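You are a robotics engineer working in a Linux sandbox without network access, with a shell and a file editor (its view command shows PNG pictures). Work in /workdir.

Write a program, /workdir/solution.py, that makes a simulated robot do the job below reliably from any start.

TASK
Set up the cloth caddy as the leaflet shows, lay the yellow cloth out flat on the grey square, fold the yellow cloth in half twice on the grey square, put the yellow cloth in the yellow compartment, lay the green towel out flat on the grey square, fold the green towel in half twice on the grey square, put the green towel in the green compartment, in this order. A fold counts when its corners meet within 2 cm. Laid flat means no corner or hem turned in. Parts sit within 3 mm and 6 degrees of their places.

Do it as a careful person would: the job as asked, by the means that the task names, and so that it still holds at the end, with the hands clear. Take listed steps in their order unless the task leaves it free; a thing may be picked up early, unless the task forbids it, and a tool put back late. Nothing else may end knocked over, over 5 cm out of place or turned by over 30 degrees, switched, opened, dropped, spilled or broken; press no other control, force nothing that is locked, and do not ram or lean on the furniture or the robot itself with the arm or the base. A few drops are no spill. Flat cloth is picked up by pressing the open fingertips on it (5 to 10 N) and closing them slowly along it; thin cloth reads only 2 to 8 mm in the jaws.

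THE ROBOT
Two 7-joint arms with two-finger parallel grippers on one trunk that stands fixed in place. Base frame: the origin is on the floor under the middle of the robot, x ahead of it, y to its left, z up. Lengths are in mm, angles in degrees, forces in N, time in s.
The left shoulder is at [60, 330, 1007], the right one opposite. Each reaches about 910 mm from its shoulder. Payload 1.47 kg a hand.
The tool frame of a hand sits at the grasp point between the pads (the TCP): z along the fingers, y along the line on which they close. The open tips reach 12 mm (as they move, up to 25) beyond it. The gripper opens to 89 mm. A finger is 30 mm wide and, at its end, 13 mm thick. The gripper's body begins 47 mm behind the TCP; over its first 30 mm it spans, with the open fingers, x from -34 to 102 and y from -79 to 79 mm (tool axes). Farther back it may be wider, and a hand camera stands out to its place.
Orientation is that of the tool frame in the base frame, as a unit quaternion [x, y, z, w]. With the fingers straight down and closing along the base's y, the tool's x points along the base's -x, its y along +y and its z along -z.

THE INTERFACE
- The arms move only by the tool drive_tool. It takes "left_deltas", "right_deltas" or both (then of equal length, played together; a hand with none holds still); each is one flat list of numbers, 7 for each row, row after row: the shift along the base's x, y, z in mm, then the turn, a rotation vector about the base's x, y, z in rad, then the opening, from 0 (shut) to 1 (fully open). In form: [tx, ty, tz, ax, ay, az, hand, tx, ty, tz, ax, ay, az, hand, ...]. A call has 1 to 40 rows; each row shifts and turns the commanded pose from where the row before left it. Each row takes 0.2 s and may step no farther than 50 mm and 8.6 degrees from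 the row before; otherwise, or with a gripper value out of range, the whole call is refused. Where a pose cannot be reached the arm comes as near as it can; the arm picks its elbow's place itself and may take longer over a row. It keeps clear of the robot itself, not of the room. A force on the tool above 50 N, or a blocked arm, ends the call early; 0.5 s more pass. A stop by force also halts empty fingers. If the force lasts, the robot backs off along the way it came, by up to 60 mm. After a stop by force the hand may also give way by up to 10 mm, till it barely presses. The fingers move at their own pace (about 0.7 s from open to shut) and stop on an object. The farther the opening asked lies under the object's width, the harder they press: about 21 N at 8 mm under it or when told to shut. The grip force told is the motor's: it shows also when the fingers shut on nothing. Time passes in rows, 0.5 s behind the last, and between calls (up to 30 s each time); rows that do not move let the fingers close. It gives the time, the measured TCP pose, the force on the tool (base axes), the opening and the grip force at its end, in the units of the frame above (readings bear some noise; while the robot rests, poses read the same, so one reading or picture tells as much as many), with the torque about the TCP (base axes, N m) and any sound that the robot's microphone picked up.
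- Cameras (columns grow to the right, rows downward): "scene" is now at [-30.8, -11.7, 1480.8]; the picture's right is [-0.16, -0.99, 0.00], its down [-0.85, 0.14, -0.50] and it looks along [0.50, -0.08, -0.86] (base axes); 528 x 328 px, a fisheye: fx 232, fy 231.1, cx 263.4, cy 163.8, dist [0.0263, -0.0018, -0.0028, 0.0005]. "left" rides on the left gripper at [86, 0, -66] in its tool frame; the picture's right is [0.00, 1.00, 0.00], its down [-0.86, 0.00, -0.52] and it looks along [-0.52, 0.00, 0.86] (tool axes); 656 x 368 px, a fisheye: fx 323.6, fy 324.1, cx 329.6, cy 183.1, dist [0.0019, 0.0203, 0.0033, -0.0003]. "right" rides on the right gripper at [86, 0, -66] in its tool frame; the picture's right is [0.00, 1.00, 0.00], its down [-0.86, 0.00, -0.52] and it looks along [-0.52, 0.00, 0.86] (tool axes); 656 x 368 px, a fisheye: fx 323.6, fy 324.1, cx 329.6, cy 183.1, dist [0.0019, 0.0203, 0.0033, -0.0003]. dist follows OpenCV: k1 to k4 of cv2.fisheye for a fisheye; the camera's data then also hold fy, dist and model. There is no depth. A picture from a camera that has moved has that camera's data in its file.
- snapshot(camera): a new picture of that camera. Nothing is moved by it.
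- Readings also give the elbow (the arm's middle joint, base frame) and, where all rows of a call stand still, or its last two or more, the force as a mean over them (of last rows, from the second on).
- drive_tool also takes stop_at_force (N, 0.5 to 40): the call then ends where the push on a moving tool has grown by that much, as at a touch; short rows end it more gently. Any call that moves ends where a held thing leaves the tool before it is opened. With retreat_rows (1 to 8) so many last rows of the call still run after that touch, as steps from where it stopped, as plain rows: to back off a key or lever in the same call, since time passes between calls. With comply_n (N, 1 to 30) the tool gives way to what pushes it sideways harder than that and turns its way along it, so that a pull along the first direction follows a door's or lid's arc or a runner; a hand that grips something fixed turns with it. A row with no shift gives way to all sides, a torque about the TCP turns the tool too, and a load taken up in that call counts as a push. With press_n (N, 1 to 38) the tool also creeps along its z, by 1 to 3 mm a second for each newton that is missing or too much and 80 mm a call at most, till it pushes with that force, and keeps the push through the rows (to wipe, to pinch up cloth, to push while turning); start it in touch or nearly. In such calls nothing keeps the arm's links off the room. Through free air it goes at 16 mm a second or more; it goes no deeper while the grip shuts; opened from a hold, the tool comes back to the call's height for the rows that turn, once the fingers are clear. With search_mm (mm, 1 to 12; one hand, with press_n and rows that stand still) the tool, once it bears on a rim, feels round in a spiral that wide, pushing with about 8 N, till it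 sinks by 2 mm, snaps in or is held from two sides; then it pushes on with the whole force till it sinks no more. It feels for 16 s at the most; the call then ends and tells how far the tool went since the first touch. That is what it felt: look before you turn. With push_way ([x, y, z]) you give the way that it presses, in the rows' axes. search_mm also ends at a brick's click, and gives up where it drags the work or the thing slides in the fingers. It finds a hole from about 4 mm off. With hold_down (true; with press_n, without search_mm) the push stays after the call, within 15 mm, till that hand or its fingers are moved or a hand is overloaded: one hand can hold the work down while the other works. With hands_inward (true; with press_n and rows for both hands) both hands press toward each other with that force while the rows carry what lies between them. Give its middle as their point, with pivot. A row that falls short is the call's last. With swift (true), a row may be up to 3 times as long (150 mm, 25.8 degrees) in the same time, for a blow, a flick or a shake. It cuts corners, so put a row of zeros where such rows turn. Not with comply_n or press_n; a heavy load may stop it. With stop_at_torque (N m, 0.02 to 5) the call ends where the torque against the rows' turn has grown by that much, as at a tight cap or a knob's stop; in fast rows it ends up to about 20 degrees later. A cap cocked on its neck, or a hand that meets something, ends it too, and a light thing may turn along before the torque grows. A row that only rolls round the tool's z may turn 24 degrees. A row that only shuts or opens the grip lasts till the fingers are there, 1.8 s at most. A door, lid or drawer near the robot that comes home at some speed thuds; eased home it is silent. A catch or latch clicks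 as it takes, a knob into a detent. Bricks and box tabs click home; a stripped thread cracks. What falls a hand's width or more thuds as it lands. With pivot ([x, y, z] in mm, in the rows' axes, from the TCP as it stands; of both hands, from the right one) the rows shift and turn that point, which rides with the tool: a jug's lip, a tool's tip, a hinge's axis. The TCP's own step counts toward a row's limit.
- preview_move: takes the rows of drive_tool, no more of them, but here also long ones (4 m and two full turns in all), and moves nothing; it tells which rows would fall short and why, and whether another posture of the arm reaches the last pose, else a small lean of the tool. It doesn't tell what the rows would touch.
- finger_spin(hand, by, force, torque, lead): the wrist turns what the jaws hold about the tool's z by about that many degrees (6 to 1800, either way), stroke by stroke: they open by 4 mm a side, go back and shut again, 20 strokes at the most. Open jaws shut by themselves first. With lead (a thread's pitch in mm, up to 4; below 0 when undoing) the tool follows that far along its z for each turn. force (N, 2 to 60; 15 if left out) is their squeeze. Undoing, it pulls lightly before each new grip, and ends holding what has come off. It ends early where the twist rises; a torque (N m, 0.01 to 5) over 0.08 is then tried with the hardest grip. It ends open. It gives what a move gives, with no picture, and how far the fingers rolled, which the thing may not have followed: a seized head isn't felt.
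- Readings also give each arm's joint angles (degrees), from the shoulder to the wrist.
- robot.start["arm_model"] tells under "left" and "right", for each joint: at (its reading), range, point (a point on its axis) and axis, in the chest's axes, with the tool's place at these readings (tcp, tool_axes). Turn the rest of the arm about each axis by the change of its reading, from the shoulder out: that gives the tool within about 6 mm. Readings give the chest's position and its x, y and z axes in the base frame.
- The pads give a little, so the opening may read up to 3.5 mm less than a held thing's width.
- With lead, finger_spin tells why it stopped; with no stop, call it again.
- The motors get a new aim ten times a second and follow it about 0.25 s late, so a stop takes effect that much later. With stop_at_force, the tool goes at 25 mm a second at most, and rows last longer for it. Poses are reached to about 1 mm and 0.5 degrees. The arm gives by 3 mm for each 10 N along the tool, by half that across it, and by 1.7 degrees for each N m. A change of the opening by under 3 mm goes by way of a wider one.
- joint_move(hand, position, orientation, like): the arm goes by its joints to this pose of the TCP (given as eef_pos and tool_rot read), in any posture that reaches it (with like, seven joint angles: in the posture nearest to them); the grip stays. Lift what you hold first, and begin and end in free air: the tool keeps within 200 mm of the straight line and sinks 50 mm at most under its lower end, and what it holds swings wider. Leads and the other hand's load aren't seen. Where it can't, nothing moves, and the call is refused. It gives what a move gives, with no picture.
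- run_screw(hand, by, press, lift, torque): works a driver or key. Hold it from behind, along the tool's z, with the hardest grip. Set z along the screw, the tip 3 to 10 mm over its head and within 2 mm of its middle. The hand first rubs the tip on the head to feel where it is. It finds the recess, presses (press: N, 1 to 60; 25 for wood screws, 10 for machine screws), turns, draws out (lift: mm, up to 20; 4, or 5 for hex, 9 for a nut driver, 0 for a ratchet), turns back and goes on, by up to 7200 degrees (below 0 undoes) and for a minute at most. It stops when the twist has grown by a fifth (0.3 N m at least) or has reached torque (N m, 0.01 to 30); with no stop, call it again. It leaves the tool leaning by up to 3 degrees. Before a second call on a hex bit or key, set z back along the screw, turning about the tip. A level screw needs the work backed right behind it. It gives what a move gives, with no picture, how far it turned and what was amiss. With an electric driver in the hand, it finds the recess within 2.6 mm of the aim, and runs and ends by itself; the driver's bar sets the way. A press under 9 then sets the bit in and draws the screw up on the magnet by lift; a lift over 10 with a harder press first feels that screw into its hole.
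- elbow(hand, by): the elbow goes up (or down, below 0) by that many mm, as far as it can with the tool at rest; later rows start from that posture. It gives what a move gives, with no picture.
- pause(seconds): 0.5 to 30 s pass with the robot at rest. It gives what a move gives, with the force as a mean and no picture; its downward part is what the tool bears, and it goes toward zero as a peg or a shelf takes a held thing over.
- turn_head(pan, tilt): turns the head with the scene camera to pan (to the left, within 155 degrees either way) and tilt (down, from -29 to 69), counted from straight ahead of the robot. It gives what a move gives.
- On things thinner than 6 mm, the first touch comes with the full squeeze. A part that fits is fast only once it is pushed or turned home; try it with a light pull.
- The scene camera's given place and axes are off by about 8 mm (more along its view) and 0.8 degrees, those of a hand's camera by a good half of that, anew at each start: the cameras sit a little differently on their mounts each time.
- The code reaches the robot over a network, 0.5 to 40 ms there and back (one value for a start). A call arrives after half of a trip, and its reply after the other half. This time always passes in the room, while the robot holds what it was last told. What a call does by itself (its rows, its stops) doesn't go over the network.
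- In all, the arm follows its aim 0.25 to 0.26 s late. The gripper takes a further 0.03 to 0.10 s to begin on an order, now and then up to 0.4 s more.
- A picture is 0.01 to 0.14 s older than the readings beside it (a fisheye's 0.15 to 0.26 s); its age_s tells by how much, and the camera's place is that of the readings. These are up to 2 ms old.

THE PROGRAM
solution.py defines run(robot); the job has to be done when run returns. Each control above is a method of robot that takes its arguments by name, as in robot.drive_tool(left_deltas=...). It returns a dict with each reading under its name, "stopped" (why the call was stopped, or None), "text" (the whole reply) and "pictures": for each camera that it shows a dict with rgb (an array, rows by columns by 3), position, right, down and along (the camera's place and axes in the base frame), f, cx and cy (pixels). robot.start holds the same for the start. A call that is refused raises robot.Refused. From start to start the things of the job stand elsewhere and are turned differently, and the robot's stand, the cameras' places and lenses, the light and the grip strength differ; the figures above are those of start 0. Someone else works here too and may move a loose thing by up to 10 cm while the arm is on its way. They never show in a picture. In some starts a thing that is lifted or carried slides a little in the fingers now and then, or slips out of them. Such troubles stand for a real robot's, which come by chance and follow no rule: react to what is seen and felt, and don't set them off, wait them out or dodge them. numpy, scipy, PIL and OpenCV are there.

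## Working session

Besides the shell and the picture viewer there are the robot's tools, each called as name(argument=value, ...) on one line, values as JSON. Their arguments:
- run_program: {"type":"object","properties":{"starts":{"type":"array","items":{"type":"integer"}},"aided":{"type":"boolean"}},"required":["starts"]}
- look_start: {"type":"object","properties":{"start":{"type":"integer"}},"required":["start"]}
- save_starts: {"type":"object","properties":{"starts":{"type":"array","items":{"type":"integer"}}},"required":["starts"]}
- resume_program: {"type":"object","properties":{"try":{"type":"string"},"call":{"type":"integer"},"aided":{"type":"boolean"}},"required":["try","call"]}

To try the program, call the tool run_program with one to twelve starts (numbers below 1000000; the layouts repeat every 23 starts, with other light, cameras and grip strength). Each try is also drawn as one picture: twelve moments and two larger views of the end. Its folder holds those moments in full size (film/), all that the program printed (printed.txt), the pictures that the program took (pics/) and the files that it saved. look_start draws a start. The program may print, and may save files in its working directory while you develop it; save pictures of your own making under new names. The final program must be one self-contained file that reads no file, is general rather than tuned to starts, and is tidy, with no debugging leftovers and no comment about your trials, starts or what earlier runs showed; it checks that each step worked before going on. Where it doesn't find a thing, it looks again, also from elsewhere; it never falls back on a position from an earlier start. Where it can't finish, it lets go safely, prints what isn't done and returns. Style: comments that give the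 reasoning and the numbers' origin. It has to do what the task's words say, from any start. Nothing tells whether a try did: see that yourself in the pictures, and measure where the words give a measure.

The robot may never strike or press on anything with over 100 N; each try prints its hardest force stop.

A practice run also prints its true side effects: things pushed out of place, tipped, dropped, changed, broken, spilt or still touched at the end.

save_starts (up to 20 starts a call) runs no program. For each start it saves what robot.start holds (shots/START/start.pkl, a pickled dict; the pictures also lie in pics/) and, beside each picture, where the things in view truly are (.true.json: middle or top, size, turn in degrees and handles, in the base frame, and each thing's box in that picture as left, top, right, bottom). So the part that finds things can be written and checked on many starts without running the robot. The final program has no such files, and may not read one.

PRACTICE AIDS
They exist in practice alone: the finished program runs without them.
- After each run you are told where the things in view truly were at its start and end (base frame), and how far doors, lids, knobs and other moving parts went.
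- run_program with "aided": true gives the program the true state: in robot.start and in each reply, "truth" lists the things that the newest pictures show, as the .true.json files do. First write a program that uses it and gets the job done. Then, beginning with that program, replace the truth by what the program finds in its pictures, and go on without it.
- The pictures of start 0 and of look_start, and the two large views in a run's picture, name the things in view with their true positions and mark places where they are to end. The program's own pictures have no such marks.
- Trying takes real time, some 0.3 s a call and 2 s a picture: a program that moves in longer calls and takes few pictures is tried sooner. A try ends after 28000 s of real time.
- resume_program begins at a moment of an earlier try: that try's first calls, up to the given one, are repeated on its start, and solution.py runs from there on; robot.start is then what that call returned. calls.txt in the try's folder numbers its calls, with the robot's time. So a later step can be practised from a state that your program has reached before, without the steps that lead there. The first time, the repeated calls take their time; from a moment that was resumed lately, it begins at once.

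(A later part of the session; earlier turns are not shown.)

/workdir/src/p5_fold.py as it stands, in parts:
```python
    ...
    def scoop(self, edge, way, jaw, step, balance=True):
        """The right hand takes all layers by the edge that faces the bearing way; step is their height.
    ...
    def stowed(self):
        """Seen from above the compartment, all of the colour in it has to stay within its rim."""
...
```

View /workdir/dev/t.png

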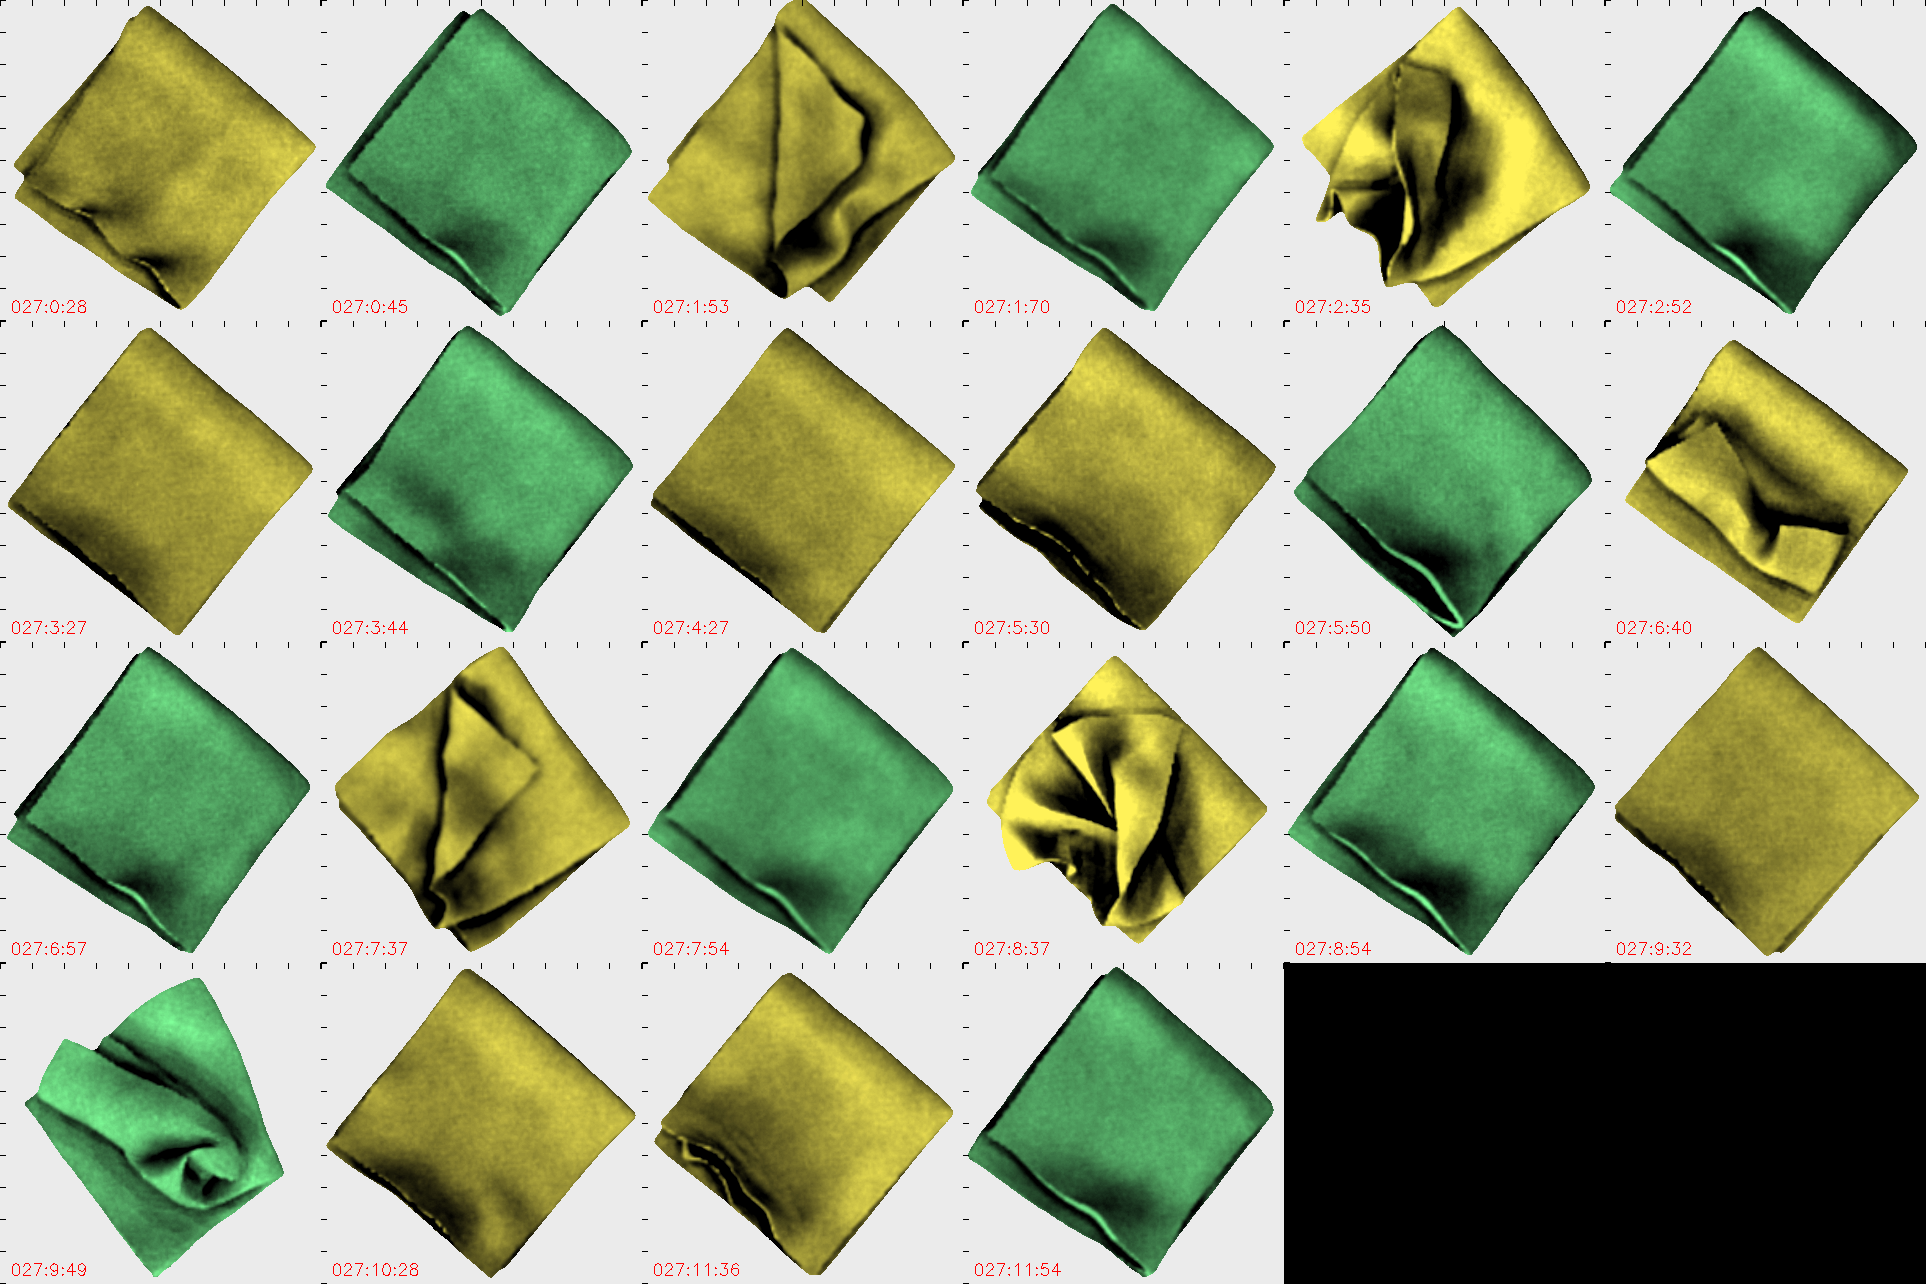

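```bash
cd /workdir; cat dev/t12.py dev/m4.py; ls runs/027_start4 | tr '\n' ' '; cat src/p3_caddy.py
```

```text
import sys,glob,pickle,cv2,re,numpy as np,os
sys.path.insert(0,'/workdir'); os.chdir('/tmp')
from solution import *
# t12.py colour pattern run:starts ... : packs in plan, contrast raised, 10 mm ticks
col=sys.argv[1]; pat=sys.argv[2]; ims=[]
for a in sys.argv[3:]:
    run,ks=a.split(':')
    for k in ks.split(','):
        d0=f'/workdir/runs/{run}_start{k}'
        for f1 in sorted(glob.glob(d0+f'/top*{pat}.png')):
            n=int(re.findall(r'top(\d+)',f1)[0])
            s=pickle.load(open(glob.glob(f'{d0}/snap_{n:03d}_*')[0],'rb')); v=View(s['pic'],s['level'],s['mount'])
            for c in (['yellow','green'] if col=='both' else [col]):
                z=THICK[c]*3; g=Grid(v.eye[:2]+(25,0),130,2); m=v.plan(v.colourness(c),g,z)>0.5
                b=g.blobs(m,9000)
                if not b: continue
                g=Grid(g.middle(b[0]),100,0.625); im=v.plan(v.rgb,g,z).astype(np.float32); m=v.plan(v.colourness(c),g,z)>0.5
                grey=im[...,1]; med=np.median(grey[m]); e=np.clip(150+(grey/med-1)*420,0,255)
                out=np.where(m[...,None],e[...,None]*(vec(0.35,0.95,1) if c=='yellow' else vec(0.6,1,0.5)),235).astype(np.uint8)
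                for t in range(0,321,32): out[t:t+1,:6]=0; out[:6,t:t+1]=0
                cv2.putText(out,f'{run}:{k}:{n}',(10,312),0,0.55,(0,0,255),1); ims.append(out)
while len(ims)%6: ims.append(ims[0]*0)
cv2.imwrite('/workdir/dev/t.png',np.vstack([np.hstack(ims[i:i+6]) for i in range(0,len(ims),6)]))
import sys, cv2, numpy as np, glob, re
# m4.py run size pattern starts... : top*.png and peek*.png in order, one row per start
run, S, pat = sys.argv[1], int(sys.argv[2]), sys.argv[3]; rows=[]
for k in sys.argv[4:]:
    ims=[]
    fs=glob.glob(f'/workdir/runs/{run}_start{k}/top*.png')+glob.glob(f'/workdir/runs/{run}_start{k}/peek*.png')
    for f in sorted(fs,key=lambda f:int(re.findall(r'(\d\d\d)',f.split('/')[-1])[0])):
        nm=f.split('/')[-1][:-4]
        if not re.search(pat,nm): continue
        im=cv2.imread(f)
        if nm.startswith('top'):
            c=im.shape[0]//2; h=125 if re.search('fold2|moved',nm) else 215; im=im[c-h:c+h,c-h:c+h]
        elif 'stowed' in nm: im=im[:,144:512]
        else: im=im[20:330,175:485]
        im=cv2.resize(im,(S,S),interpolation=cv2.INTER_AREA); cv2.putText(im,k+':'+nm,(4,14),0,0.5,(0,0,255),1); ims.append(im)
    n=int(1950//S)
    for i in range(0,len(ims),n): rows.append(np.hstack(ims[i:i+n]))
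W=max(r.shape[1] for r in rows)
cv2.imwrite('/workdir/dev/m.png',np.vstack([np.pad(r,((0,0),(0,W-r.shape[1]),(0,0))) for r in rows]))
calls.txt film film.png log.txt peek021scoop.png peek022arc.png peek023arcscene.png peek024over.png peek025open.png peek027corner.png peek028scoop.png peek030stowed.png peek038scoop.png peek039arc.png peek040arcscene.png peek041over.png peek042open.png pics printed.txt snap_001_scene.pkl snap_002_left.pkl snap_003_right.pkl snap_004_right.pkl snap_005_right.pkl snap_006_right.pkl snap_007_right.pkl snap_008_left.pkl snap_009_left.pkl snap_010_left.pkl snap_011_left.pkl snap_012_scene.pkl snap_013_right.pkl snap_014_scene.pkl snap_015_left.pkl snap_016_left.pkl snap_017_right.pkl snap_018_left.pkl snap_019_right.pkl snap_020_right.pkl snap_021_right.pkl snap_022_right.pkl snap_023_right.pkl snap_024_scene.pkl snap_025_right.pkl snap_026_right.pkl snap_027_left.pkl snap_028_left.pkl snap_029_right.pkl snap_030_right.pkl snap_031_scene.pkl snap_032_left.pkl snap_033_left.pkl snap_034_right.pkl snap_035_left.pkl snap_036_right.pkl snap_037_right.pkl snap_038_right.pkl snap_039_right.pkl snap_040_right.pkl snap_041_scene.pkl snap_042_right.pkl snap_043_right.pkl snap_044_left.pkl snap_045_scene.pkl snap_046_scene.pkl snap_047_scene.pkl snap_048_scene.pkl snap_049_right.pkl solution.py top015.png top017_d.png top020_s.png top021fold1.png top027fold2.png top032.png top034_d.png top037_s.png top038fold1.png 

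# ---------------------------------------------------------------- the caddy and its parts

# Sizes measured in calibrated pictures. The caddy's own x runs from its yellow to its green end.
END = {'yellow': -1, 'green': 1}
FLOOR, WALL = 4, 45
INNER = 89                                  # from a compartment's middle to its walls
PATCH_AT, PATCH_HALF = 93.3, (79, 78)       # the compartments' coloured floors
SOCKET_AT, SOCKET_TOP = (70, -107), 32      # the sockets are on the outside of one long wall
DIVIDER_LONG, DIVIDER_HIGH = 178, 50
REST_FLOOR = 5                              # the divider stands this high in its slotted rest
HEAD_RADIUS, HEAD_LONG, STEM_RADIUS, PEG_LONG = 11, 26, 5, 42


class Caddy:
    def __init__(self, centre, turn):
        self.centre, self.turn = centre, turn

    def point(self, x, y):
        return self.centre + x * heading(self.turn) + y * heading(self.turn + 90)

    def compartment(self, colour):
        return self.point(END[colour] * PATCH_AT, 0)

    def socket(self, colour):
        return self.point(END[colour] * SOCKET_AT[0], SOCKET_AT[1])

    def covers(self, xy, margin=0):
        """Whether xy lies within the outer walls, which measure 376 by 188."""
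        d = xy - self.centre
        return (np.abs(d @ heading(self.turn)) < 188 + margin) & (np.abs(d @ heading(self.turn + 90)) < 94 + margin)


def spot_caddy(view, near, reach):
    """A yellow and a green patch side by side, at the distance of the caddy's floors."""
    grid = Grid(near, reach, 2.5)
    found = [[grid.middle(blob) for blob in grid.blobs(view.plan(view.colourness(colour), grid, FLOOR) > 0.5, 9000, 36000)]
             for colour in END]
    pairs = [(abs(norm(green - yellow) - 2 * PATCH_AT), yellow, green) for yellow in found[0] for green in found[1]]
    for off, yellow, green in sorted(pairs, key=lambda pair: pair[0]):
        # Between the floors runs a light strip; between two heaps of cloth there is dark table.
        strip = view.sample(view.whiteness(), np.linspace(yellow, green, 60)[None], FLOOR)
        if off < 30 and strip.max() > 0.45 * np.percentile(view.whiteness(), 90):
            return Caddy((yellow + green) / 2, bearing(green - yellow))
    return None


def fit_caddy(view, caddy):
    """Places the caddy by the eight edges of its coloured floors."""
    x = np.r_[caddy.centre, caddy.turn]
    for reach in (14, 4):
        edges = []
        for colour in END:
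            for side in (0, 90, 180, 270):
                out, half = heading(x[2] + side), PATCH_HALF[side // 90 % 2]
                starts = Caddy(x[:2], x[2]).compartment(colour) + out * half
                starts = starts + np.linspace(-68, 68, 18)[:, None] * heading(x[2] + side + 90)
                edges.append((colour, side, half, view.onto(view.edge(view.chroma(colour), starts, FLOOR, out, reach), FLOOR)))
        # The fourth unknown, a scale, takes up what the camera's height is off by.
        fit = least_squares(lambda x: np.concatenate([
            (x[:2] + (points - x[:2]) * x[3] - Caddy(x[:2], x[2]).compartment(colour)) @ heading(x[2] + side) - half
            for colour, side, half, points in edges]), np.r_[x, 1], loss='cauchy', f_scale=reach / 8)
        x = fit.x[:3]
    log('caddy', np.round(fit.x, 3).tolist(), np.median(np.abs(fit.fun)), len(fit.fun))  #D
    return Caddy(x[:2], x[2]) if len(fit.fun) > 40 and np.median(np.abs(fit.fun)) < 1 else None


def find_caddy(arms, known=None):
    """Measures the caddy from above its middle, where its walls hide none of its floor."""
    def guesses():
        yield known
        for scene in scene_views(arms):
            yield spot_caddy(scene, vec(620, 0), (330, 800))

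    for caddy in guesses():
        for _ in range(3 if caddy else 0):
            view = arms.look(R, caddy.centre, 300, easy_yaw(R, caddy.centre, caddy.turn + 270))
            caddy = spot_caddy(view, caddy.centre, 330)
            caddy = caddy and fit_caddy(view, caddy)
            if caddy is None:
                break
            if norm(caddy.centre - view.eye[:2]) < 30:
                return caddy
    raise Failed('the caddy was not found')


def search_views(arms, caddy):
    """Pictures of the table round the caddy, first of the side on which its parts are laid out."""
    for x, y, yaw in ((0, -230, 90), (80, -230, 180), (-110, -230, 180), (0, -60, 90), (-40, -400, 120), (0, 200, 200)):
        p = caddy.centre + (x, y)
        yield arms.look(R, p, 340, easy_yaw(R, p, yaw))


def spot_divider(view, caddy):
    """The middle and bearing of the divider's top edge, and the width of what shows of it."""
    top = REST_FLOOR + DIVIDER_HIGH
    grid = Grid(view.eye, (view.eye[2] - top) * 0.9, 0.5)
    white = view.plan(view.whiteness(), grid, top)
    table = np.percentile(white[white > 0], 25)
    # An edge lies halfway between the table and the brightest spot near it.
    mask = (white > 1.8 * table) & (white > (table + ndi.maximum_filter(white, 13)) / 2)
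    for blob in grid.blobs(mask, 400, 9000):
        middle, length, width, angle = oblong(grid.points[blob])
        if abs(length - DIVIDER_LONG) < 12 and width < 45 and not caddy.covers(middle, 15):
            log('divider', middle, length, width, angle)  #D
            return middle, angle, width
    return None


def find_divider(arms, caddy):
    """Looks from where only the top edge shows, in the attitude in which the hand will grip."""
    for view in search_views(arms, caddy):
        found = spot_divider(view, caddy)
        for _ in range(4):
            if found is None:
                break
            middle, yaw = found[0], easy_yaw(R, found[0], found[1], 180)
            found = spot_divider(arms.look(R, middle, 250, yaw), caddy)
            if found and found[2] < 7 and norm(found[0] - middle) < 6:
                return found[0], easy_yaw(R, found[0], found[1], 180)
    raise Failed('the divider was not found standing in its rest')


def divider_seated(arms, caddy):
    """Pushes the divider home near both ends and checks the height of its top there."""
    heights = [arms.feel(R, at(caddy.point(0, y), FLOOR + DIVIDER_HIGH), attitude(180 + caddy.turn), 10) for y in (50, -50)]
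    return np.abs(np.subtract(heights, FLOOR + DIVIDER_HIGH)).max() < 3


def holding_divider(p, bottom, yaw):
    """The hand's pose on the divider. The ends of the fingers go 26 below its top, 8 above the rest."""
    return tips_at(at(p, bottom + DIVIDER_HIGH - 26), attitude(yaw, CAMERA_LEAN, yaw + 180))


def insert_divider(arms, caddy):
    """Slips the held divider into its slots, one end first. True if it went down to the floor.

    It has 1 mm of play at each end, no more than the arm's steps. So one lower corner dips into its
    slot well clear of the wall and then slides up to the wall; that leaves all the play to the other.
    """
    yaw = easy_yaw(R, caddy.centre, caddy.turn + 270)
    axis = at(heading(caddy.turn), 0)

    def pose(x, y, z, tilt, turn=0):
        corner = at(caddy.point(x, y - DIVIDER_LONG / 2), z)
        return swung(swung(holding_divider(caddy.point(x, y), z, yaw), corner, axis, tilt), corner, UP, turn)

    for x in (0, 1.5, -1.5, 3, -3):
        if not arms.settle(R, *pose(x, 4, WALL + 14, 7)):
            return False
        entered = arms.move(R, *pose(x, 4, WALL - 7, 7), step=1.5, stop_at_force=3)
        log('  dip', x, entered, arms.place(R) - pose(x, 4, WALL, 7)[0], arms.last['right_ft_force'], arms.last['right_wrist_torque'])  #D
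        if entered:
            break
    else:
        return False
    for turn in (0, 0.6, -0.6, 1.2, -1.2):
        arms.move(R, *pose(x, -2, WALL - 7, 7, turn), step=2)
        entered = arms.path([{R: pose(x, -2, WALL - 7, 0, turn)}, {R: pose(x, -2, WALL - 14, 0, turn)}], step=1.5, stop_at_force=3)
        log('  level', turn, entered, arms.place(R) - pose(x, -2, WALL, 0)[0], arms.a[R], arms.last['right_ft_force'], arms.last['right_wrist_torque'])  #D
        if entered:
            arms.move(R, *pose(x, -1, FLOOR - 2, 0, turn), step=3, stop_at_force=6)
            log('  down', arms.place(R) - pose(x, -1, FLOOR, 0)[0], arms.last['right_ft_force'], arms.last['right_wrist_torque'])  #D
            return True
    return False


def set_divider(arms, caddy):
    for _ in range(3):
        middle, yaw = find_divider(arms, caddy)
        # The fingers keep the lean of the look, so the camera's errors are the same as over the caddy.
        arms.settle(R, *holding_divider(middle, REST_FLOOR + 40, yaw), 30)
        if arms.move(R, *holding_divider(middle, REST_FLOOR, yaw), stop_at_force=5):
            arms.grip([R], 0)
        log('  grip', arms.opening(R), arms.last['right_ft_force'], arms.last['right_wrist_torque'], arms.place(R) - arms.p[R])  #D
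        arms.path([{R: (arms.p[R] + 16 * UP,)}], step=6)
        arms.rise([R], 85)
        if not arms.holds(R):
            continue
        for _ in range(3):
            caddy = find_caddy(arms, caddy)
            if insert_divider(arms, caddy) or not arms.holds(R):
                break
            arms.rise([R], 60)
        arms.grip([R], 24)
        arms.rise([R], 60)
        caddy = find_caddy(arms, caddy)
        if divider_seated(arms, caddy):
            return caddy
    raise Failed('the divider is not in its slots')


def peg_outlines(view, colour):
    """The outlines (pixels) of all patches of that colour that are about as large as a peg."""
    chroma = view.chroma(colour)
    labels, _ = ndi.label(view.colourness(colour) > 0.5)
    for k, box in enumerate(ndi.find_objects(labels), 1):
        corner = np.array([box[1].start, box[0].start]) - 4
        end = np.array([box[1].stop, box[0].stop]) + 4
        if corner.min() < 0 or end[0] > labels.shape[1] or end[1] > labels.shape[0] or not 16 < (end - corner).max() < 170:
            continue
        # Enlarged four times and cut halfway up each edge, for a fraction of a pixel.
        part = np.s_[corner[1]:end[1], corner[0]:end[0]]
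        near = ndi.binary_dilation(labels[part] == k, iterations=2)
        large = cv2.resize(chroma[part] * near, None, fx=4, fy=4, interpolation=cv2.INTER_CUBIC)
        mask = (large > ndi.maximum_filter(large, 17) / 2) & (large > large.max() / 5)
        line = max(cv2.findContours(mask.astype(np.uint8), cv2.RETR_EXTERNAL, cv2.CHAIN_APPROX_NONE)[0], key=len)
        yield (line[::max(1, len(line) // 50), 0] + 0.5) / 4 - 0.5 + corner


def fit_peg(view, pixels, pose, start):
    """Fits pose(x) = (middle of the head's top, axis toward the stem) so that the outline's rays graze the peg."""
    rays = view.ray(pixels)

    def misses(x):
        top, axis = pose(x)
        depths = (rays @ (top + PEG_LONG / 2 * axis - view.eye))[:, None] + np.arange(-26, 26.1, 0.5)
        q = view.eye + depths[..., None] * rays[:, None] - top
        along = q @ axis
        across = norm(q - along[..., None] * axis)
        gaps = []
        for thick, long in ((HEAD_RADIUS, HEAD_LONG), (STEM_RADIUS, PEG_LONG)):
            u, w = across - thick, np.maximum(-along, along - long)
            gaps.append(np.minimum(np.maximum(u, w), 0) + np.hypot(np.maximum(u, 0), np.maximum(w, 0)))
        return np.min(gaps, (0, 2))

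    fit = least_squares(misses, start, loss='soft_l1', f_scale=0.5, diff_step=None, max_nfev=25)
    return (np.abs(fit.fun).mean(), *pose(fit.x))


def spot_peg(view, colour, caddy):
    """The peg as (top, axis), standing or lying, whichever explains an outline best."""
    fits = []
    for pixels in peg_outlines(view, colour):
        p = view.onto(pixels.mean(0), 20)
        area = cv2.contourArea(view.onto(pixels, 20).astype(np.float32))
        if not 200 < area < 1700 or norm(p - view.eye[:2]) > 1.1 * view.eye[2]:
            continue
        tops = [PEG_LONG] + [SOCKET_TOP + HEAD_LONG] * bool(norm(p - caddy.socket(colour)) < 35)
        fits += [fit_peg(view, pixels, lambda x: (at(x, z), -UP), view.onto(pixels.mean(0), z - 13)) for z in tops]
        z = HEAD_RADIUS + FLOOR * caddy.covers(p)
        p, _, _, angle = oblong(view.onto(pixels, z))
        fits += [fit_peg(view, pixels, lambda x: (at(x, z), at(heading(x[2]), 0)), np.r_[p - 20 * heading(way), way])
                 for way in angle + np.arange(0, 360, 90)]
    if not fits:
        return None
    miss, top, axis = min(fits, key=lambda fit: fit[0])
    log('peg', colour, miss, top, axis, np.round([f[0] for f in fits], 2).tolist())  #D
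    return (top, axis) if miss < 1.2 else None


def upright(axis):
    return axis[2] < -0.5


def find_peg(arms, colour, caddy, known=None):
    """Looks at the peg from close above until a picture confirms the one before."""
    def guesses():
        yield known
        for view in search_views(arms, caddy):
            yield spot_peg(view, colour, caddy)

    for peg in guesses():
        for _ in range(3 if peg else 0):
            middle = peg[0] + HEAD_LONG / 2 * peg[1]
            peg = spot_peg(arms.look(R, middle, 210, easy_yaw(R, middle, 180 + azimuth(R, middle))), colour, caddy)
            if peg is None:
                break
            if norm(peg[0][:2] + HEAD_LONG / 2 * peg[1][:2] - middle[:2]) < 15:
                return peg
    raise Failed(f'the {colour} peg was not found')


def grip_peg(arms, p, a):
    """Comes down with the ends of the fingers to p, grips and lifts. True if the head is in the jaws."""
    arms.path([{R: (*tips_at(at(p, 90), a), 38)}])
    arms.settle(R, *tips_at(p + 32 * UP, a))
    if arms.move(R, *tips_at(p, a), stop_at_force=4):
        arms.grip([R], 0)
    log('  grip', arms.opening(R), arms.last['right_ft_force'], arms.place(R) - arms.p[R])  #D
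    if not abs(arms.opening(R) - 2 * HEAD_RADIUS) < 5:
        arms.grip([R], 38)
    arms.rise([R], 85, step=30, wait=1)
    return arms.holds(R)


def set_down(arms, p, a):
    """Lowers the held peg till it touches, with the ends of the fingers at about p, and lets go."""
    if arms.path([{R: tips_at(at(p, p[2] + 70), a)}]) and arms.settle(R, *tips_at(p + 12 * UP, a)):
        arms.move(R, *tips_at(p - 2 * UP, a), step=1, stop_at_force=2.5)
    log('  set down', arms.place(R) - tips_at(p, a)[0], arms.opening(R), arms.last['right_ft_force'])  #D
    arms.grip([R], 40)
    arms.rise([R], 70, step=25)


def free_ground(square):
    """A place on the square, which is still empty, where the right hand can lean either way."""
    return square - (110, 100)


def lay_peg_on_square(arms, top, axis, square):
    """Takes a lying peg to free ground, stem pointing away, where the hand has room to lean far over."""
    p = top + 17 * axis     # between the head's middle and the peg's, to stay clear of things at either end
    yaw = easy_yaw(R, p, bearing(axis), 180)
    a = attitude(yaw, lean_to_reach(R, p, yaw + 180), yaw + 180)
    low = 2 + 15 * np.sin(np.radians(norm(a[1:])))     # a finger's lower corner, 15 from its middle, stays 2 high
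    if not grip_peg(arms, at(p, top[2] - HEAD_RADIUS + low), a):
        return None
    # Of the two ways round, one would wind the wrist to its stop; a peg turned 50 degrees off serves too.
    goal = square
    way = min((azimuth(R, goal) + off for off in (0, 50, -50)),
              key=lambda way: max(abs(wrap(yaw + way - bearing(axis) - 180 - azimuth(R, goal))), 131))
    yaw = easy_yaw(R, goal, yaw + way - bearing(axis))
    set_down(arms, at(goal, low), attitude(yaw, norm(a[1:]), yaw + 180))
    return at(goal - 17 * heading(way), HEAD_RADIUS), at(heading(way), 0)


def stand_peg_up(arms, top, axis, square):
    """The quarter turn is split: 58 degrees at the grip, and 32 after it, when the camera is the low side."""
    yaw = easy_yaw(R, top, bearing(axis) + 180)
    if not grip_peg(arms, at(top + 14 * axis, 15), attitude(yaw, 58, yaw + 180)):
        return None
    goal = free_ground(square)
    yaw = 180 + azimuth(R, goal)
    set_down(arms, at(goal - 4 * heading(yaw), PEG_LONG - 14), attitude(yaw, 32, yaw))
    return at(goal, PEG_LONG), -UP


def insert_peg(arms, caddy, colour, holding):
    """Lowers the held peg's stem into its socket. True if it went in."""
    # The fingers close along the wall, and lean toward it if they lean at all.
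    socket = caddy.socket(colour)
    yaw = easy_yaw(R, socket, caddy.turn + 270)

    def stem_at(depth):
        return tips_at(*holding(at(socket, SOCKET_TOP - depth + PEG_LONG), yaw))

    def depth():
        return stem_at(0)[0][2] - arms.place(R)[2]

    above = arms.move(R, *stem_at(-45), wait=1) and arms.move(R, *stem_at(-12), stop_at_force=4)
    if not (above and arms.settle(R, *stem_at(-12)) and arms.holds(R)):
        return False
    # The hole has 0.5 of play and no chamfer, so mostly the stem meets the rim and has to feel for it.
    arms.move(R, *stem_at(11), step=1.5, stop_at_force=3)
    touched = depth()
    log('  plumb', arms.place(R) - stem_at(0)[0], arms.last['right_ft_force'])  #D
    if touched < 7:
        arms.press(R, 6, search_mm=4)
        log('  searched', arms.place(R) - stem_at(0)[0], arms.last['right_ft_force'], arms.opening(R))  #D
        return depth() > touched + 7
    arms.move(R, *stem_at(PEG_LONG - HEAD_LONG), step=1.5, stop_at_force=4)
    return True


def carry_peg_to_socket(arms, top, caddy, colour, square):
    """Returns the caddy as last measured and where the peg should now be, if that is known."""
    lean = lean_to_reach(R, top, azimuth(R, top))

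    def holding(top, yaw):
        # Nearly the whole head lies between the pads, or it would swivel there. They sit 5 off its
        # middle, which keeps their edges off the caddy's wall.
        return top - 21 * UP + 5 * at(heading(yaw), 0), attitude(yaw, lean, yaw + 180)

    if not grip_peg(arms, *holding(top, 180 + azimuth(R, top))):
        return caddy, None
    for _ in range(2):
        inserted = insert_peg(arms, caddy, colour, holding)
        if inserted:
            arms.grip([R], 34)
        arms.rise([R], 70, step=20)
        caddy = find_caddy(arms, caddy)     # it is light, and a touch may have shifted it
        if inserted or not arms.holds(R):
            return caddy, (at(caddy.socket(colour), SOCKET_TOP + HEAD_LONG), -UP)
    # The peg may have turned in the fingers: put down, it can be gripped afresh.
    top = at(free_ground(square), PEG_LONG)
    set_down(arms, *holding(top, 180 + azimuth(R, top)))
    return caddy, (top, -UP)


def set_peg(arms, colour, caddy, square):
    peg = None
    for _ in range(10):
        top, axis = find_peg(arms, colour, caddy, peg)
        if upright(axis):
            seat = at(caddy.socket(colour), SOCKET_TOP + HEAD_LONG)
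            if norm(top[:2] - seat[:2]) < 5:
                top[2] = arms.feel(R, seat, attitude(180 + caddy.turn), 10)
                if abs(top[2] - seat[2]) < 2.5:
                    return caddy
            caddy, peg = carry_peg_to_socket(arms, top, caddy, colour, square)
        elif np.abs(top[:2] - square).max() < SQUARE - 60 and abs(wrap(bearing(axis) - azimuth(R, top))) < 70:
            peg = stand_peg_up(arms, top, axis, square)
        else:
            peg = lay_peg_on_square(arms, top, axis, square)
    raise Failed(f'the {colour} peg is not in its socket')
```

```bash
cd /workdir; python3 dev/m4.py 027 240 'peek.*(scoop|arc$|over|open|corner|stowed)' 4 9 10
```

```text
(no output)
```

View /workdir/dev/m.png

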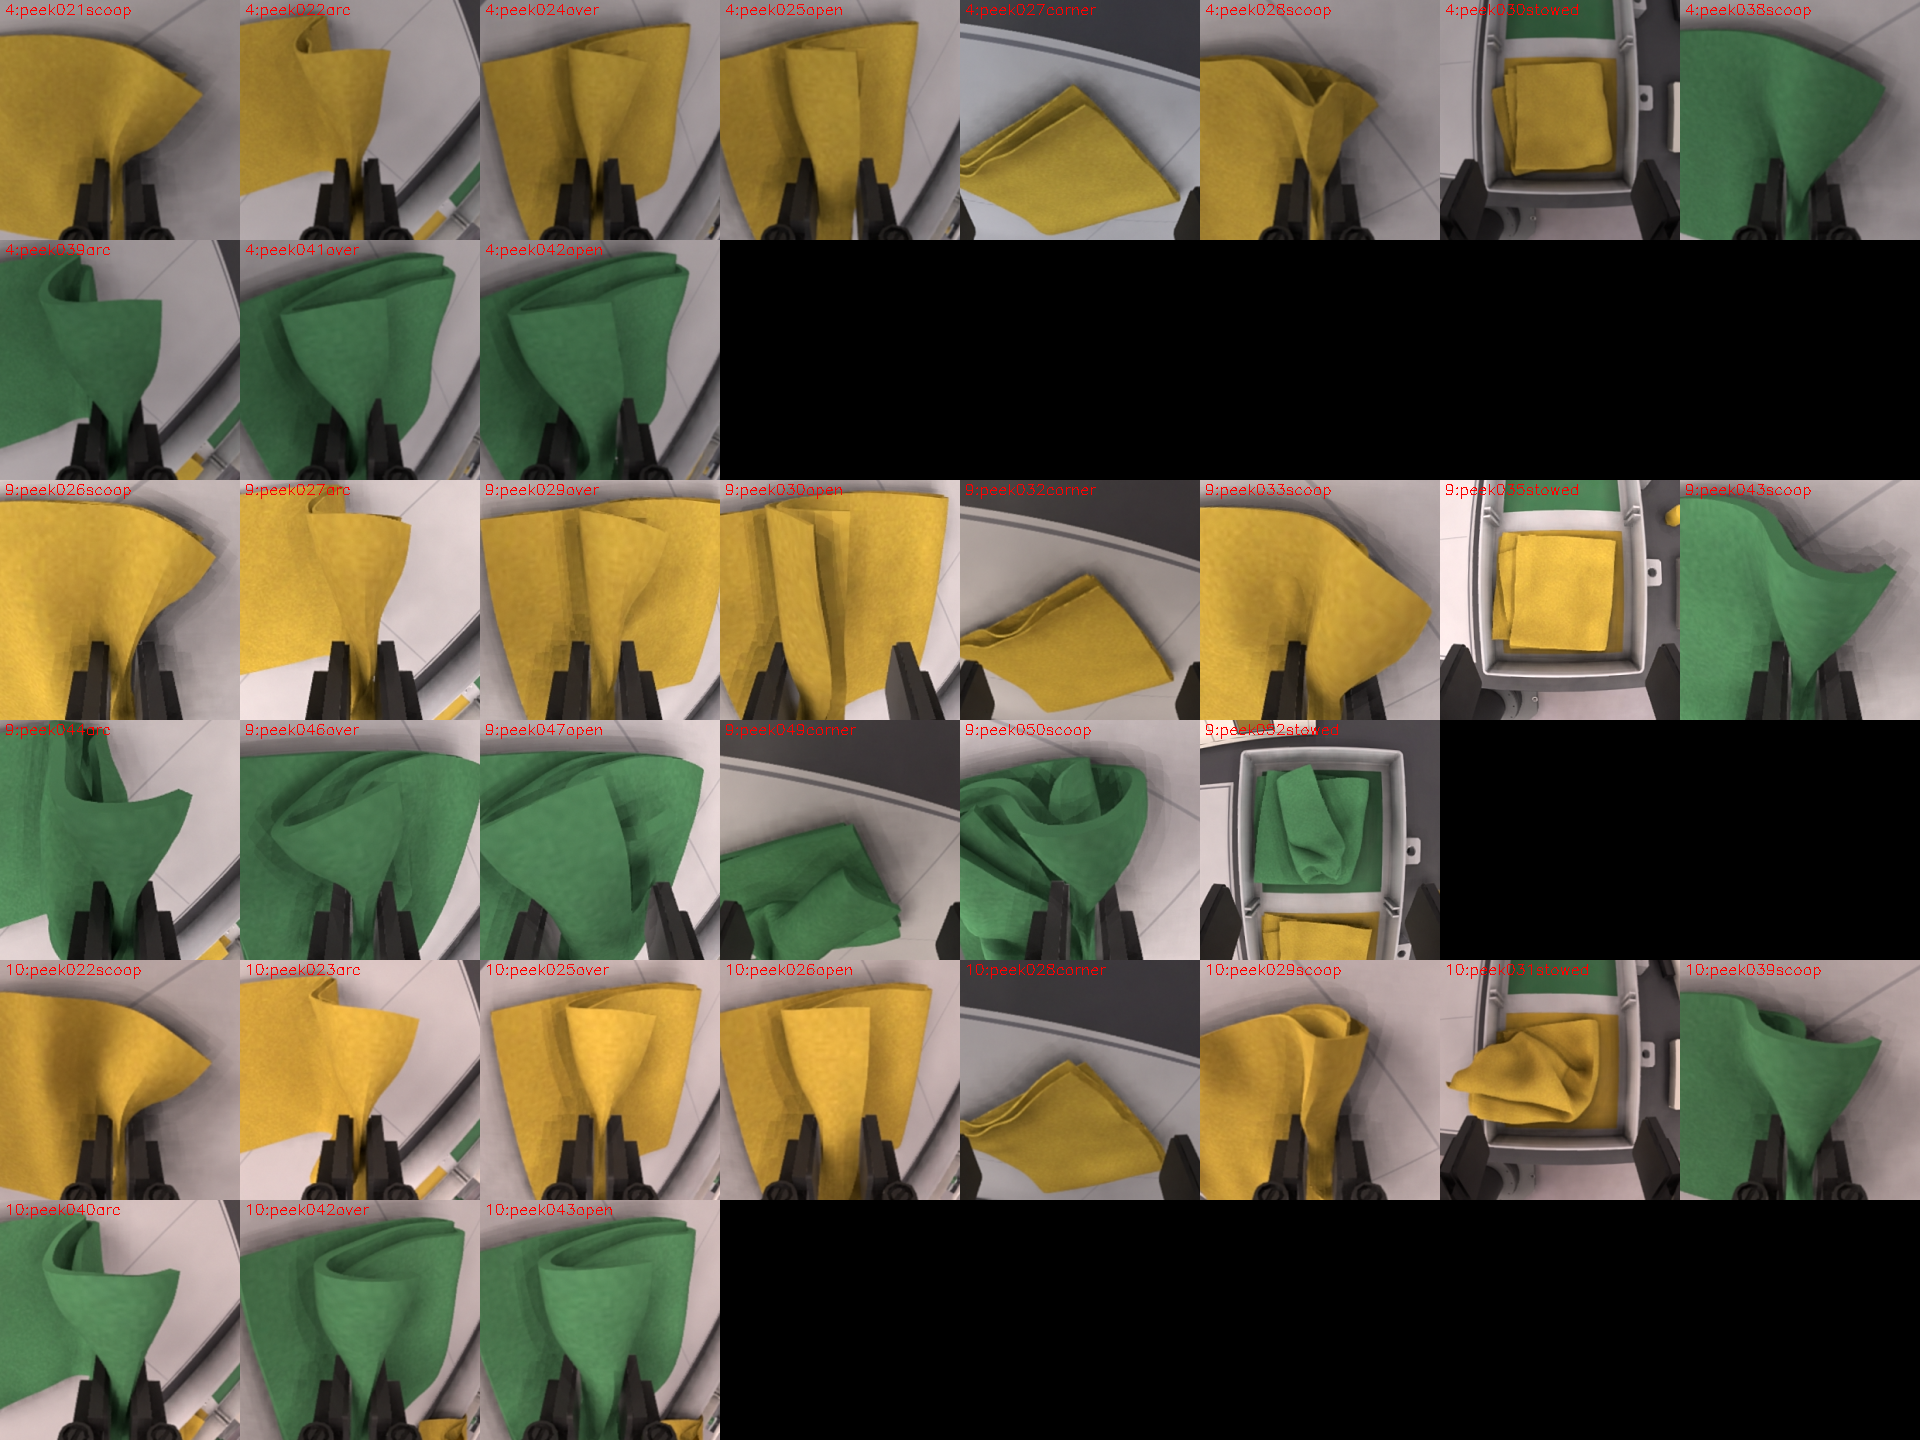

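```bash
cd /workdir; python3 - <<'E'
import cv2,glob,numpy as np,re
ims=[]
for k in range(12):
    fs=sorted(glob.glob(f'runs/027_start{k}/peek*scoop.png'))
    st=sorted(glob.glob(f'runs/027_start{k}/peek*stowed.png'))
    for j,f in enumerate(st):
        a=cv2.imread(fs[2*j+1])[20:330,175:485]; b=cv2.imread(f)[50:318,194:462]
        for im,t in((a,'scoop'),(b,'stowed')):
            im=cv2.resize(im,(240,240),interpolation=cv2.INTER_AREA); cv2.putText(im,f'{k} {t}',(4,14),0,0.5,(0,0,255),1); ims.append(im)
    while len(ims)%4: ims.append(ims[0]*0)
cv2.imwrite('dev/m.png',np.vstack([np.hstack(ims[i:i+8]) for i in range(0,len(ims),8)]))
E
```

```text
(no output)
```

View /workdir/dev/m.png

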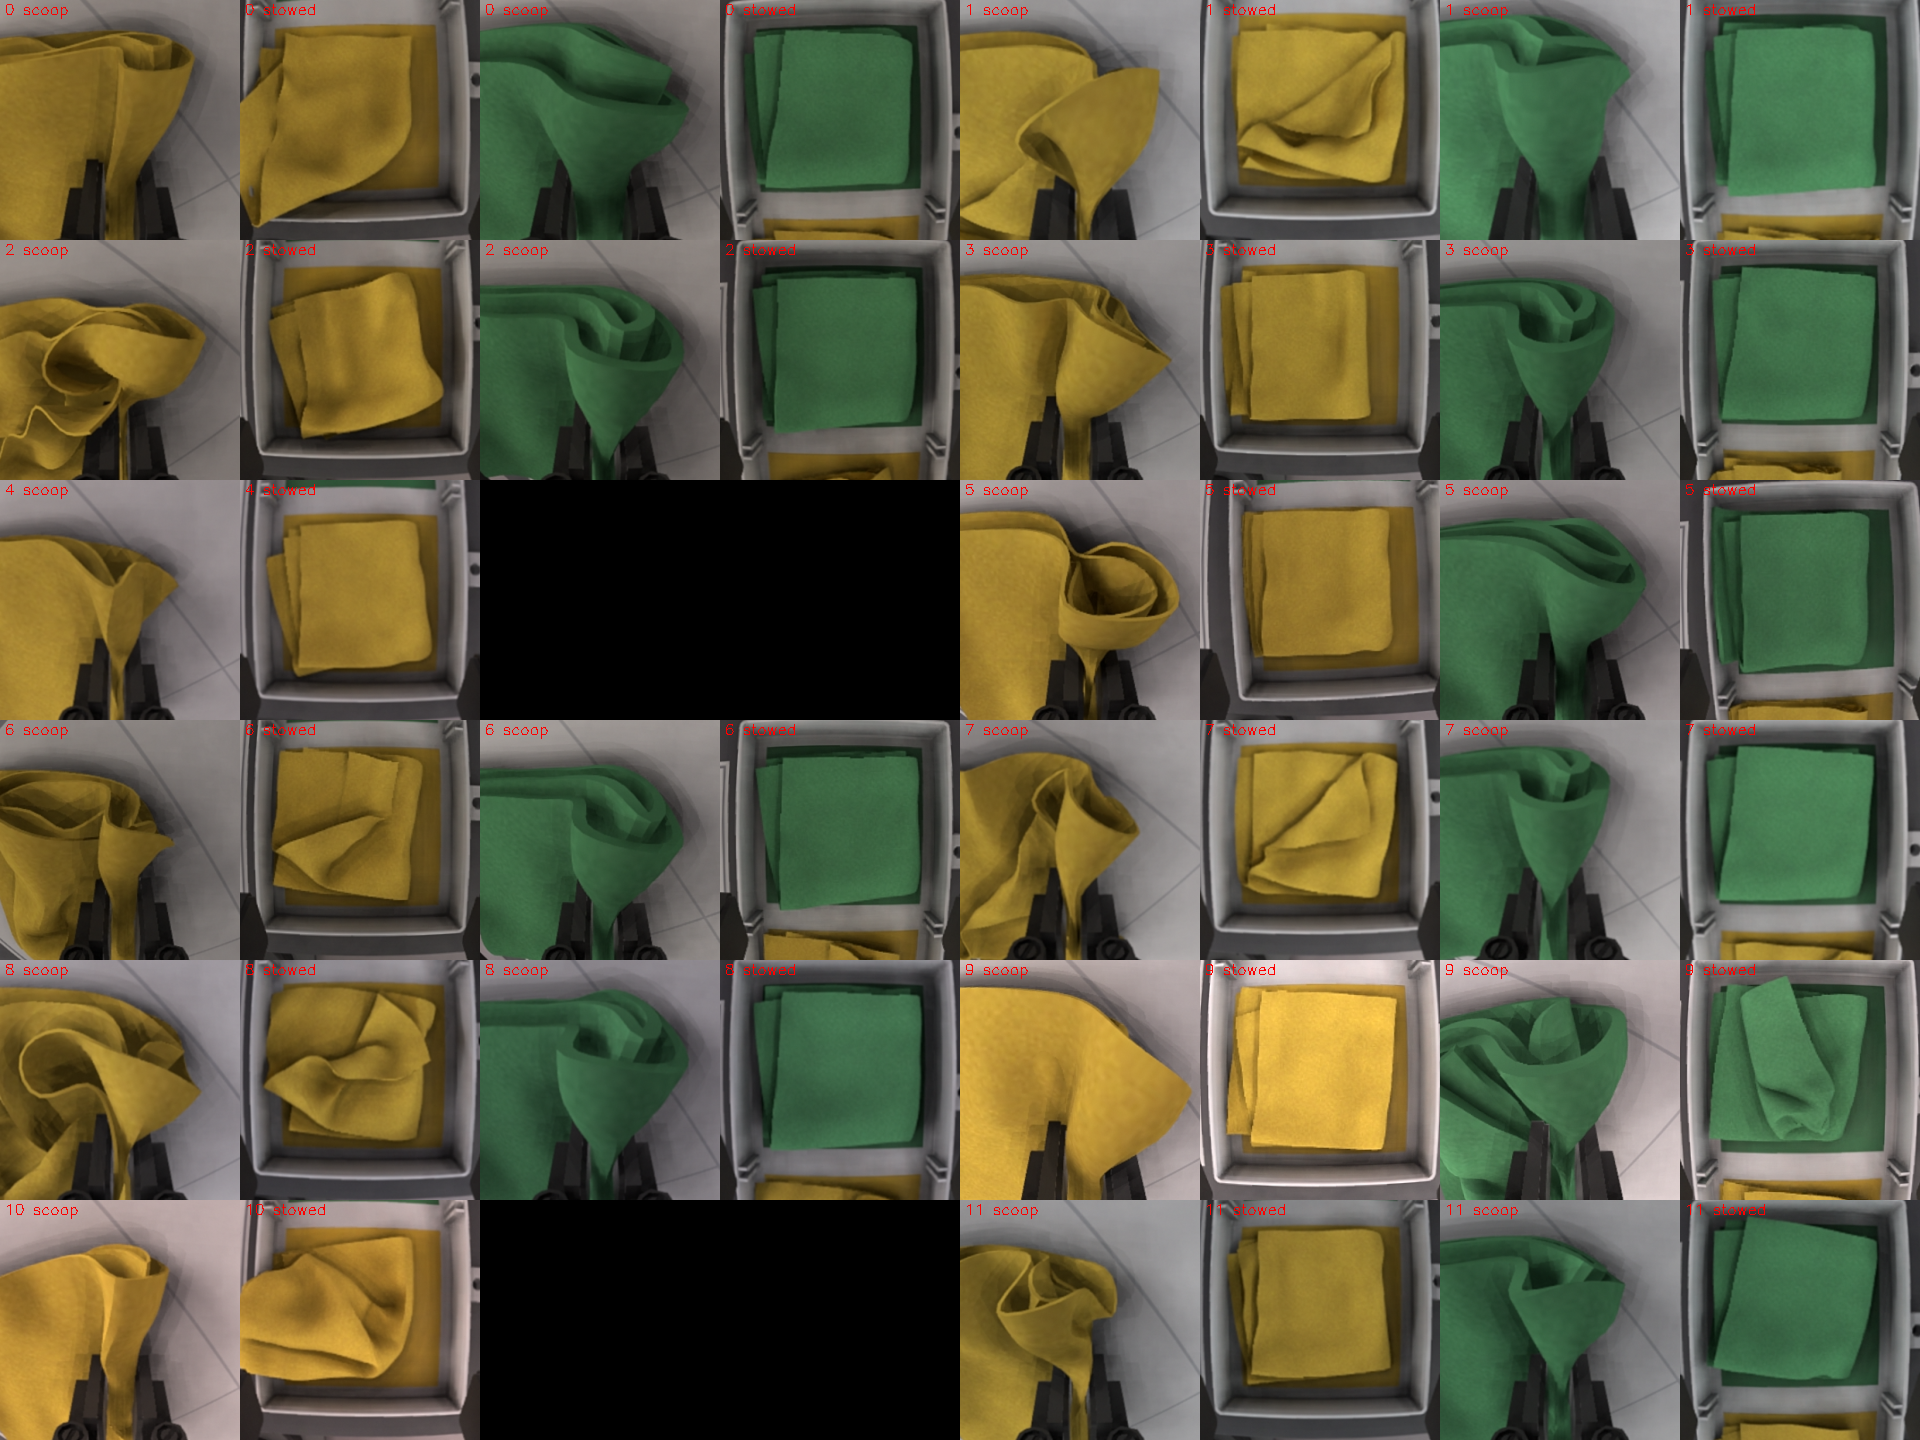

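```bash
cd /workdir; python3 - <<'E'
import cv2,glob,numpy as np,re
ims=[]
for k,j in ((0,1),(1,1),(2,1),(3,1),(5,1),(6,1),(7,1),(8,1),(3,0),(4,0),(5,0),(11,0)):
    f=sorted(glob.glob(f'runs/027_start{k}/peek*corner.png'))[j]
    im=cv2.imread(f)[100:280,220:460]
    im=np.clip((im.astype(np.float32)-20)*1.7,0,255).astype(np.uint8)
    im=cv2.resize(im,(480,360),interpolation=cv2.INTER_CUBIC); cv2.putText(im,f'{k}',(4,14),0,0.5,(0,0,255),1); ims.append(im)
cv2.imwrite('dev/m.png',np.vstack([np.hstack(ims[i:i+4]) for i in range(0,len(ims),4)]))
E
```

```text
(no output)
```

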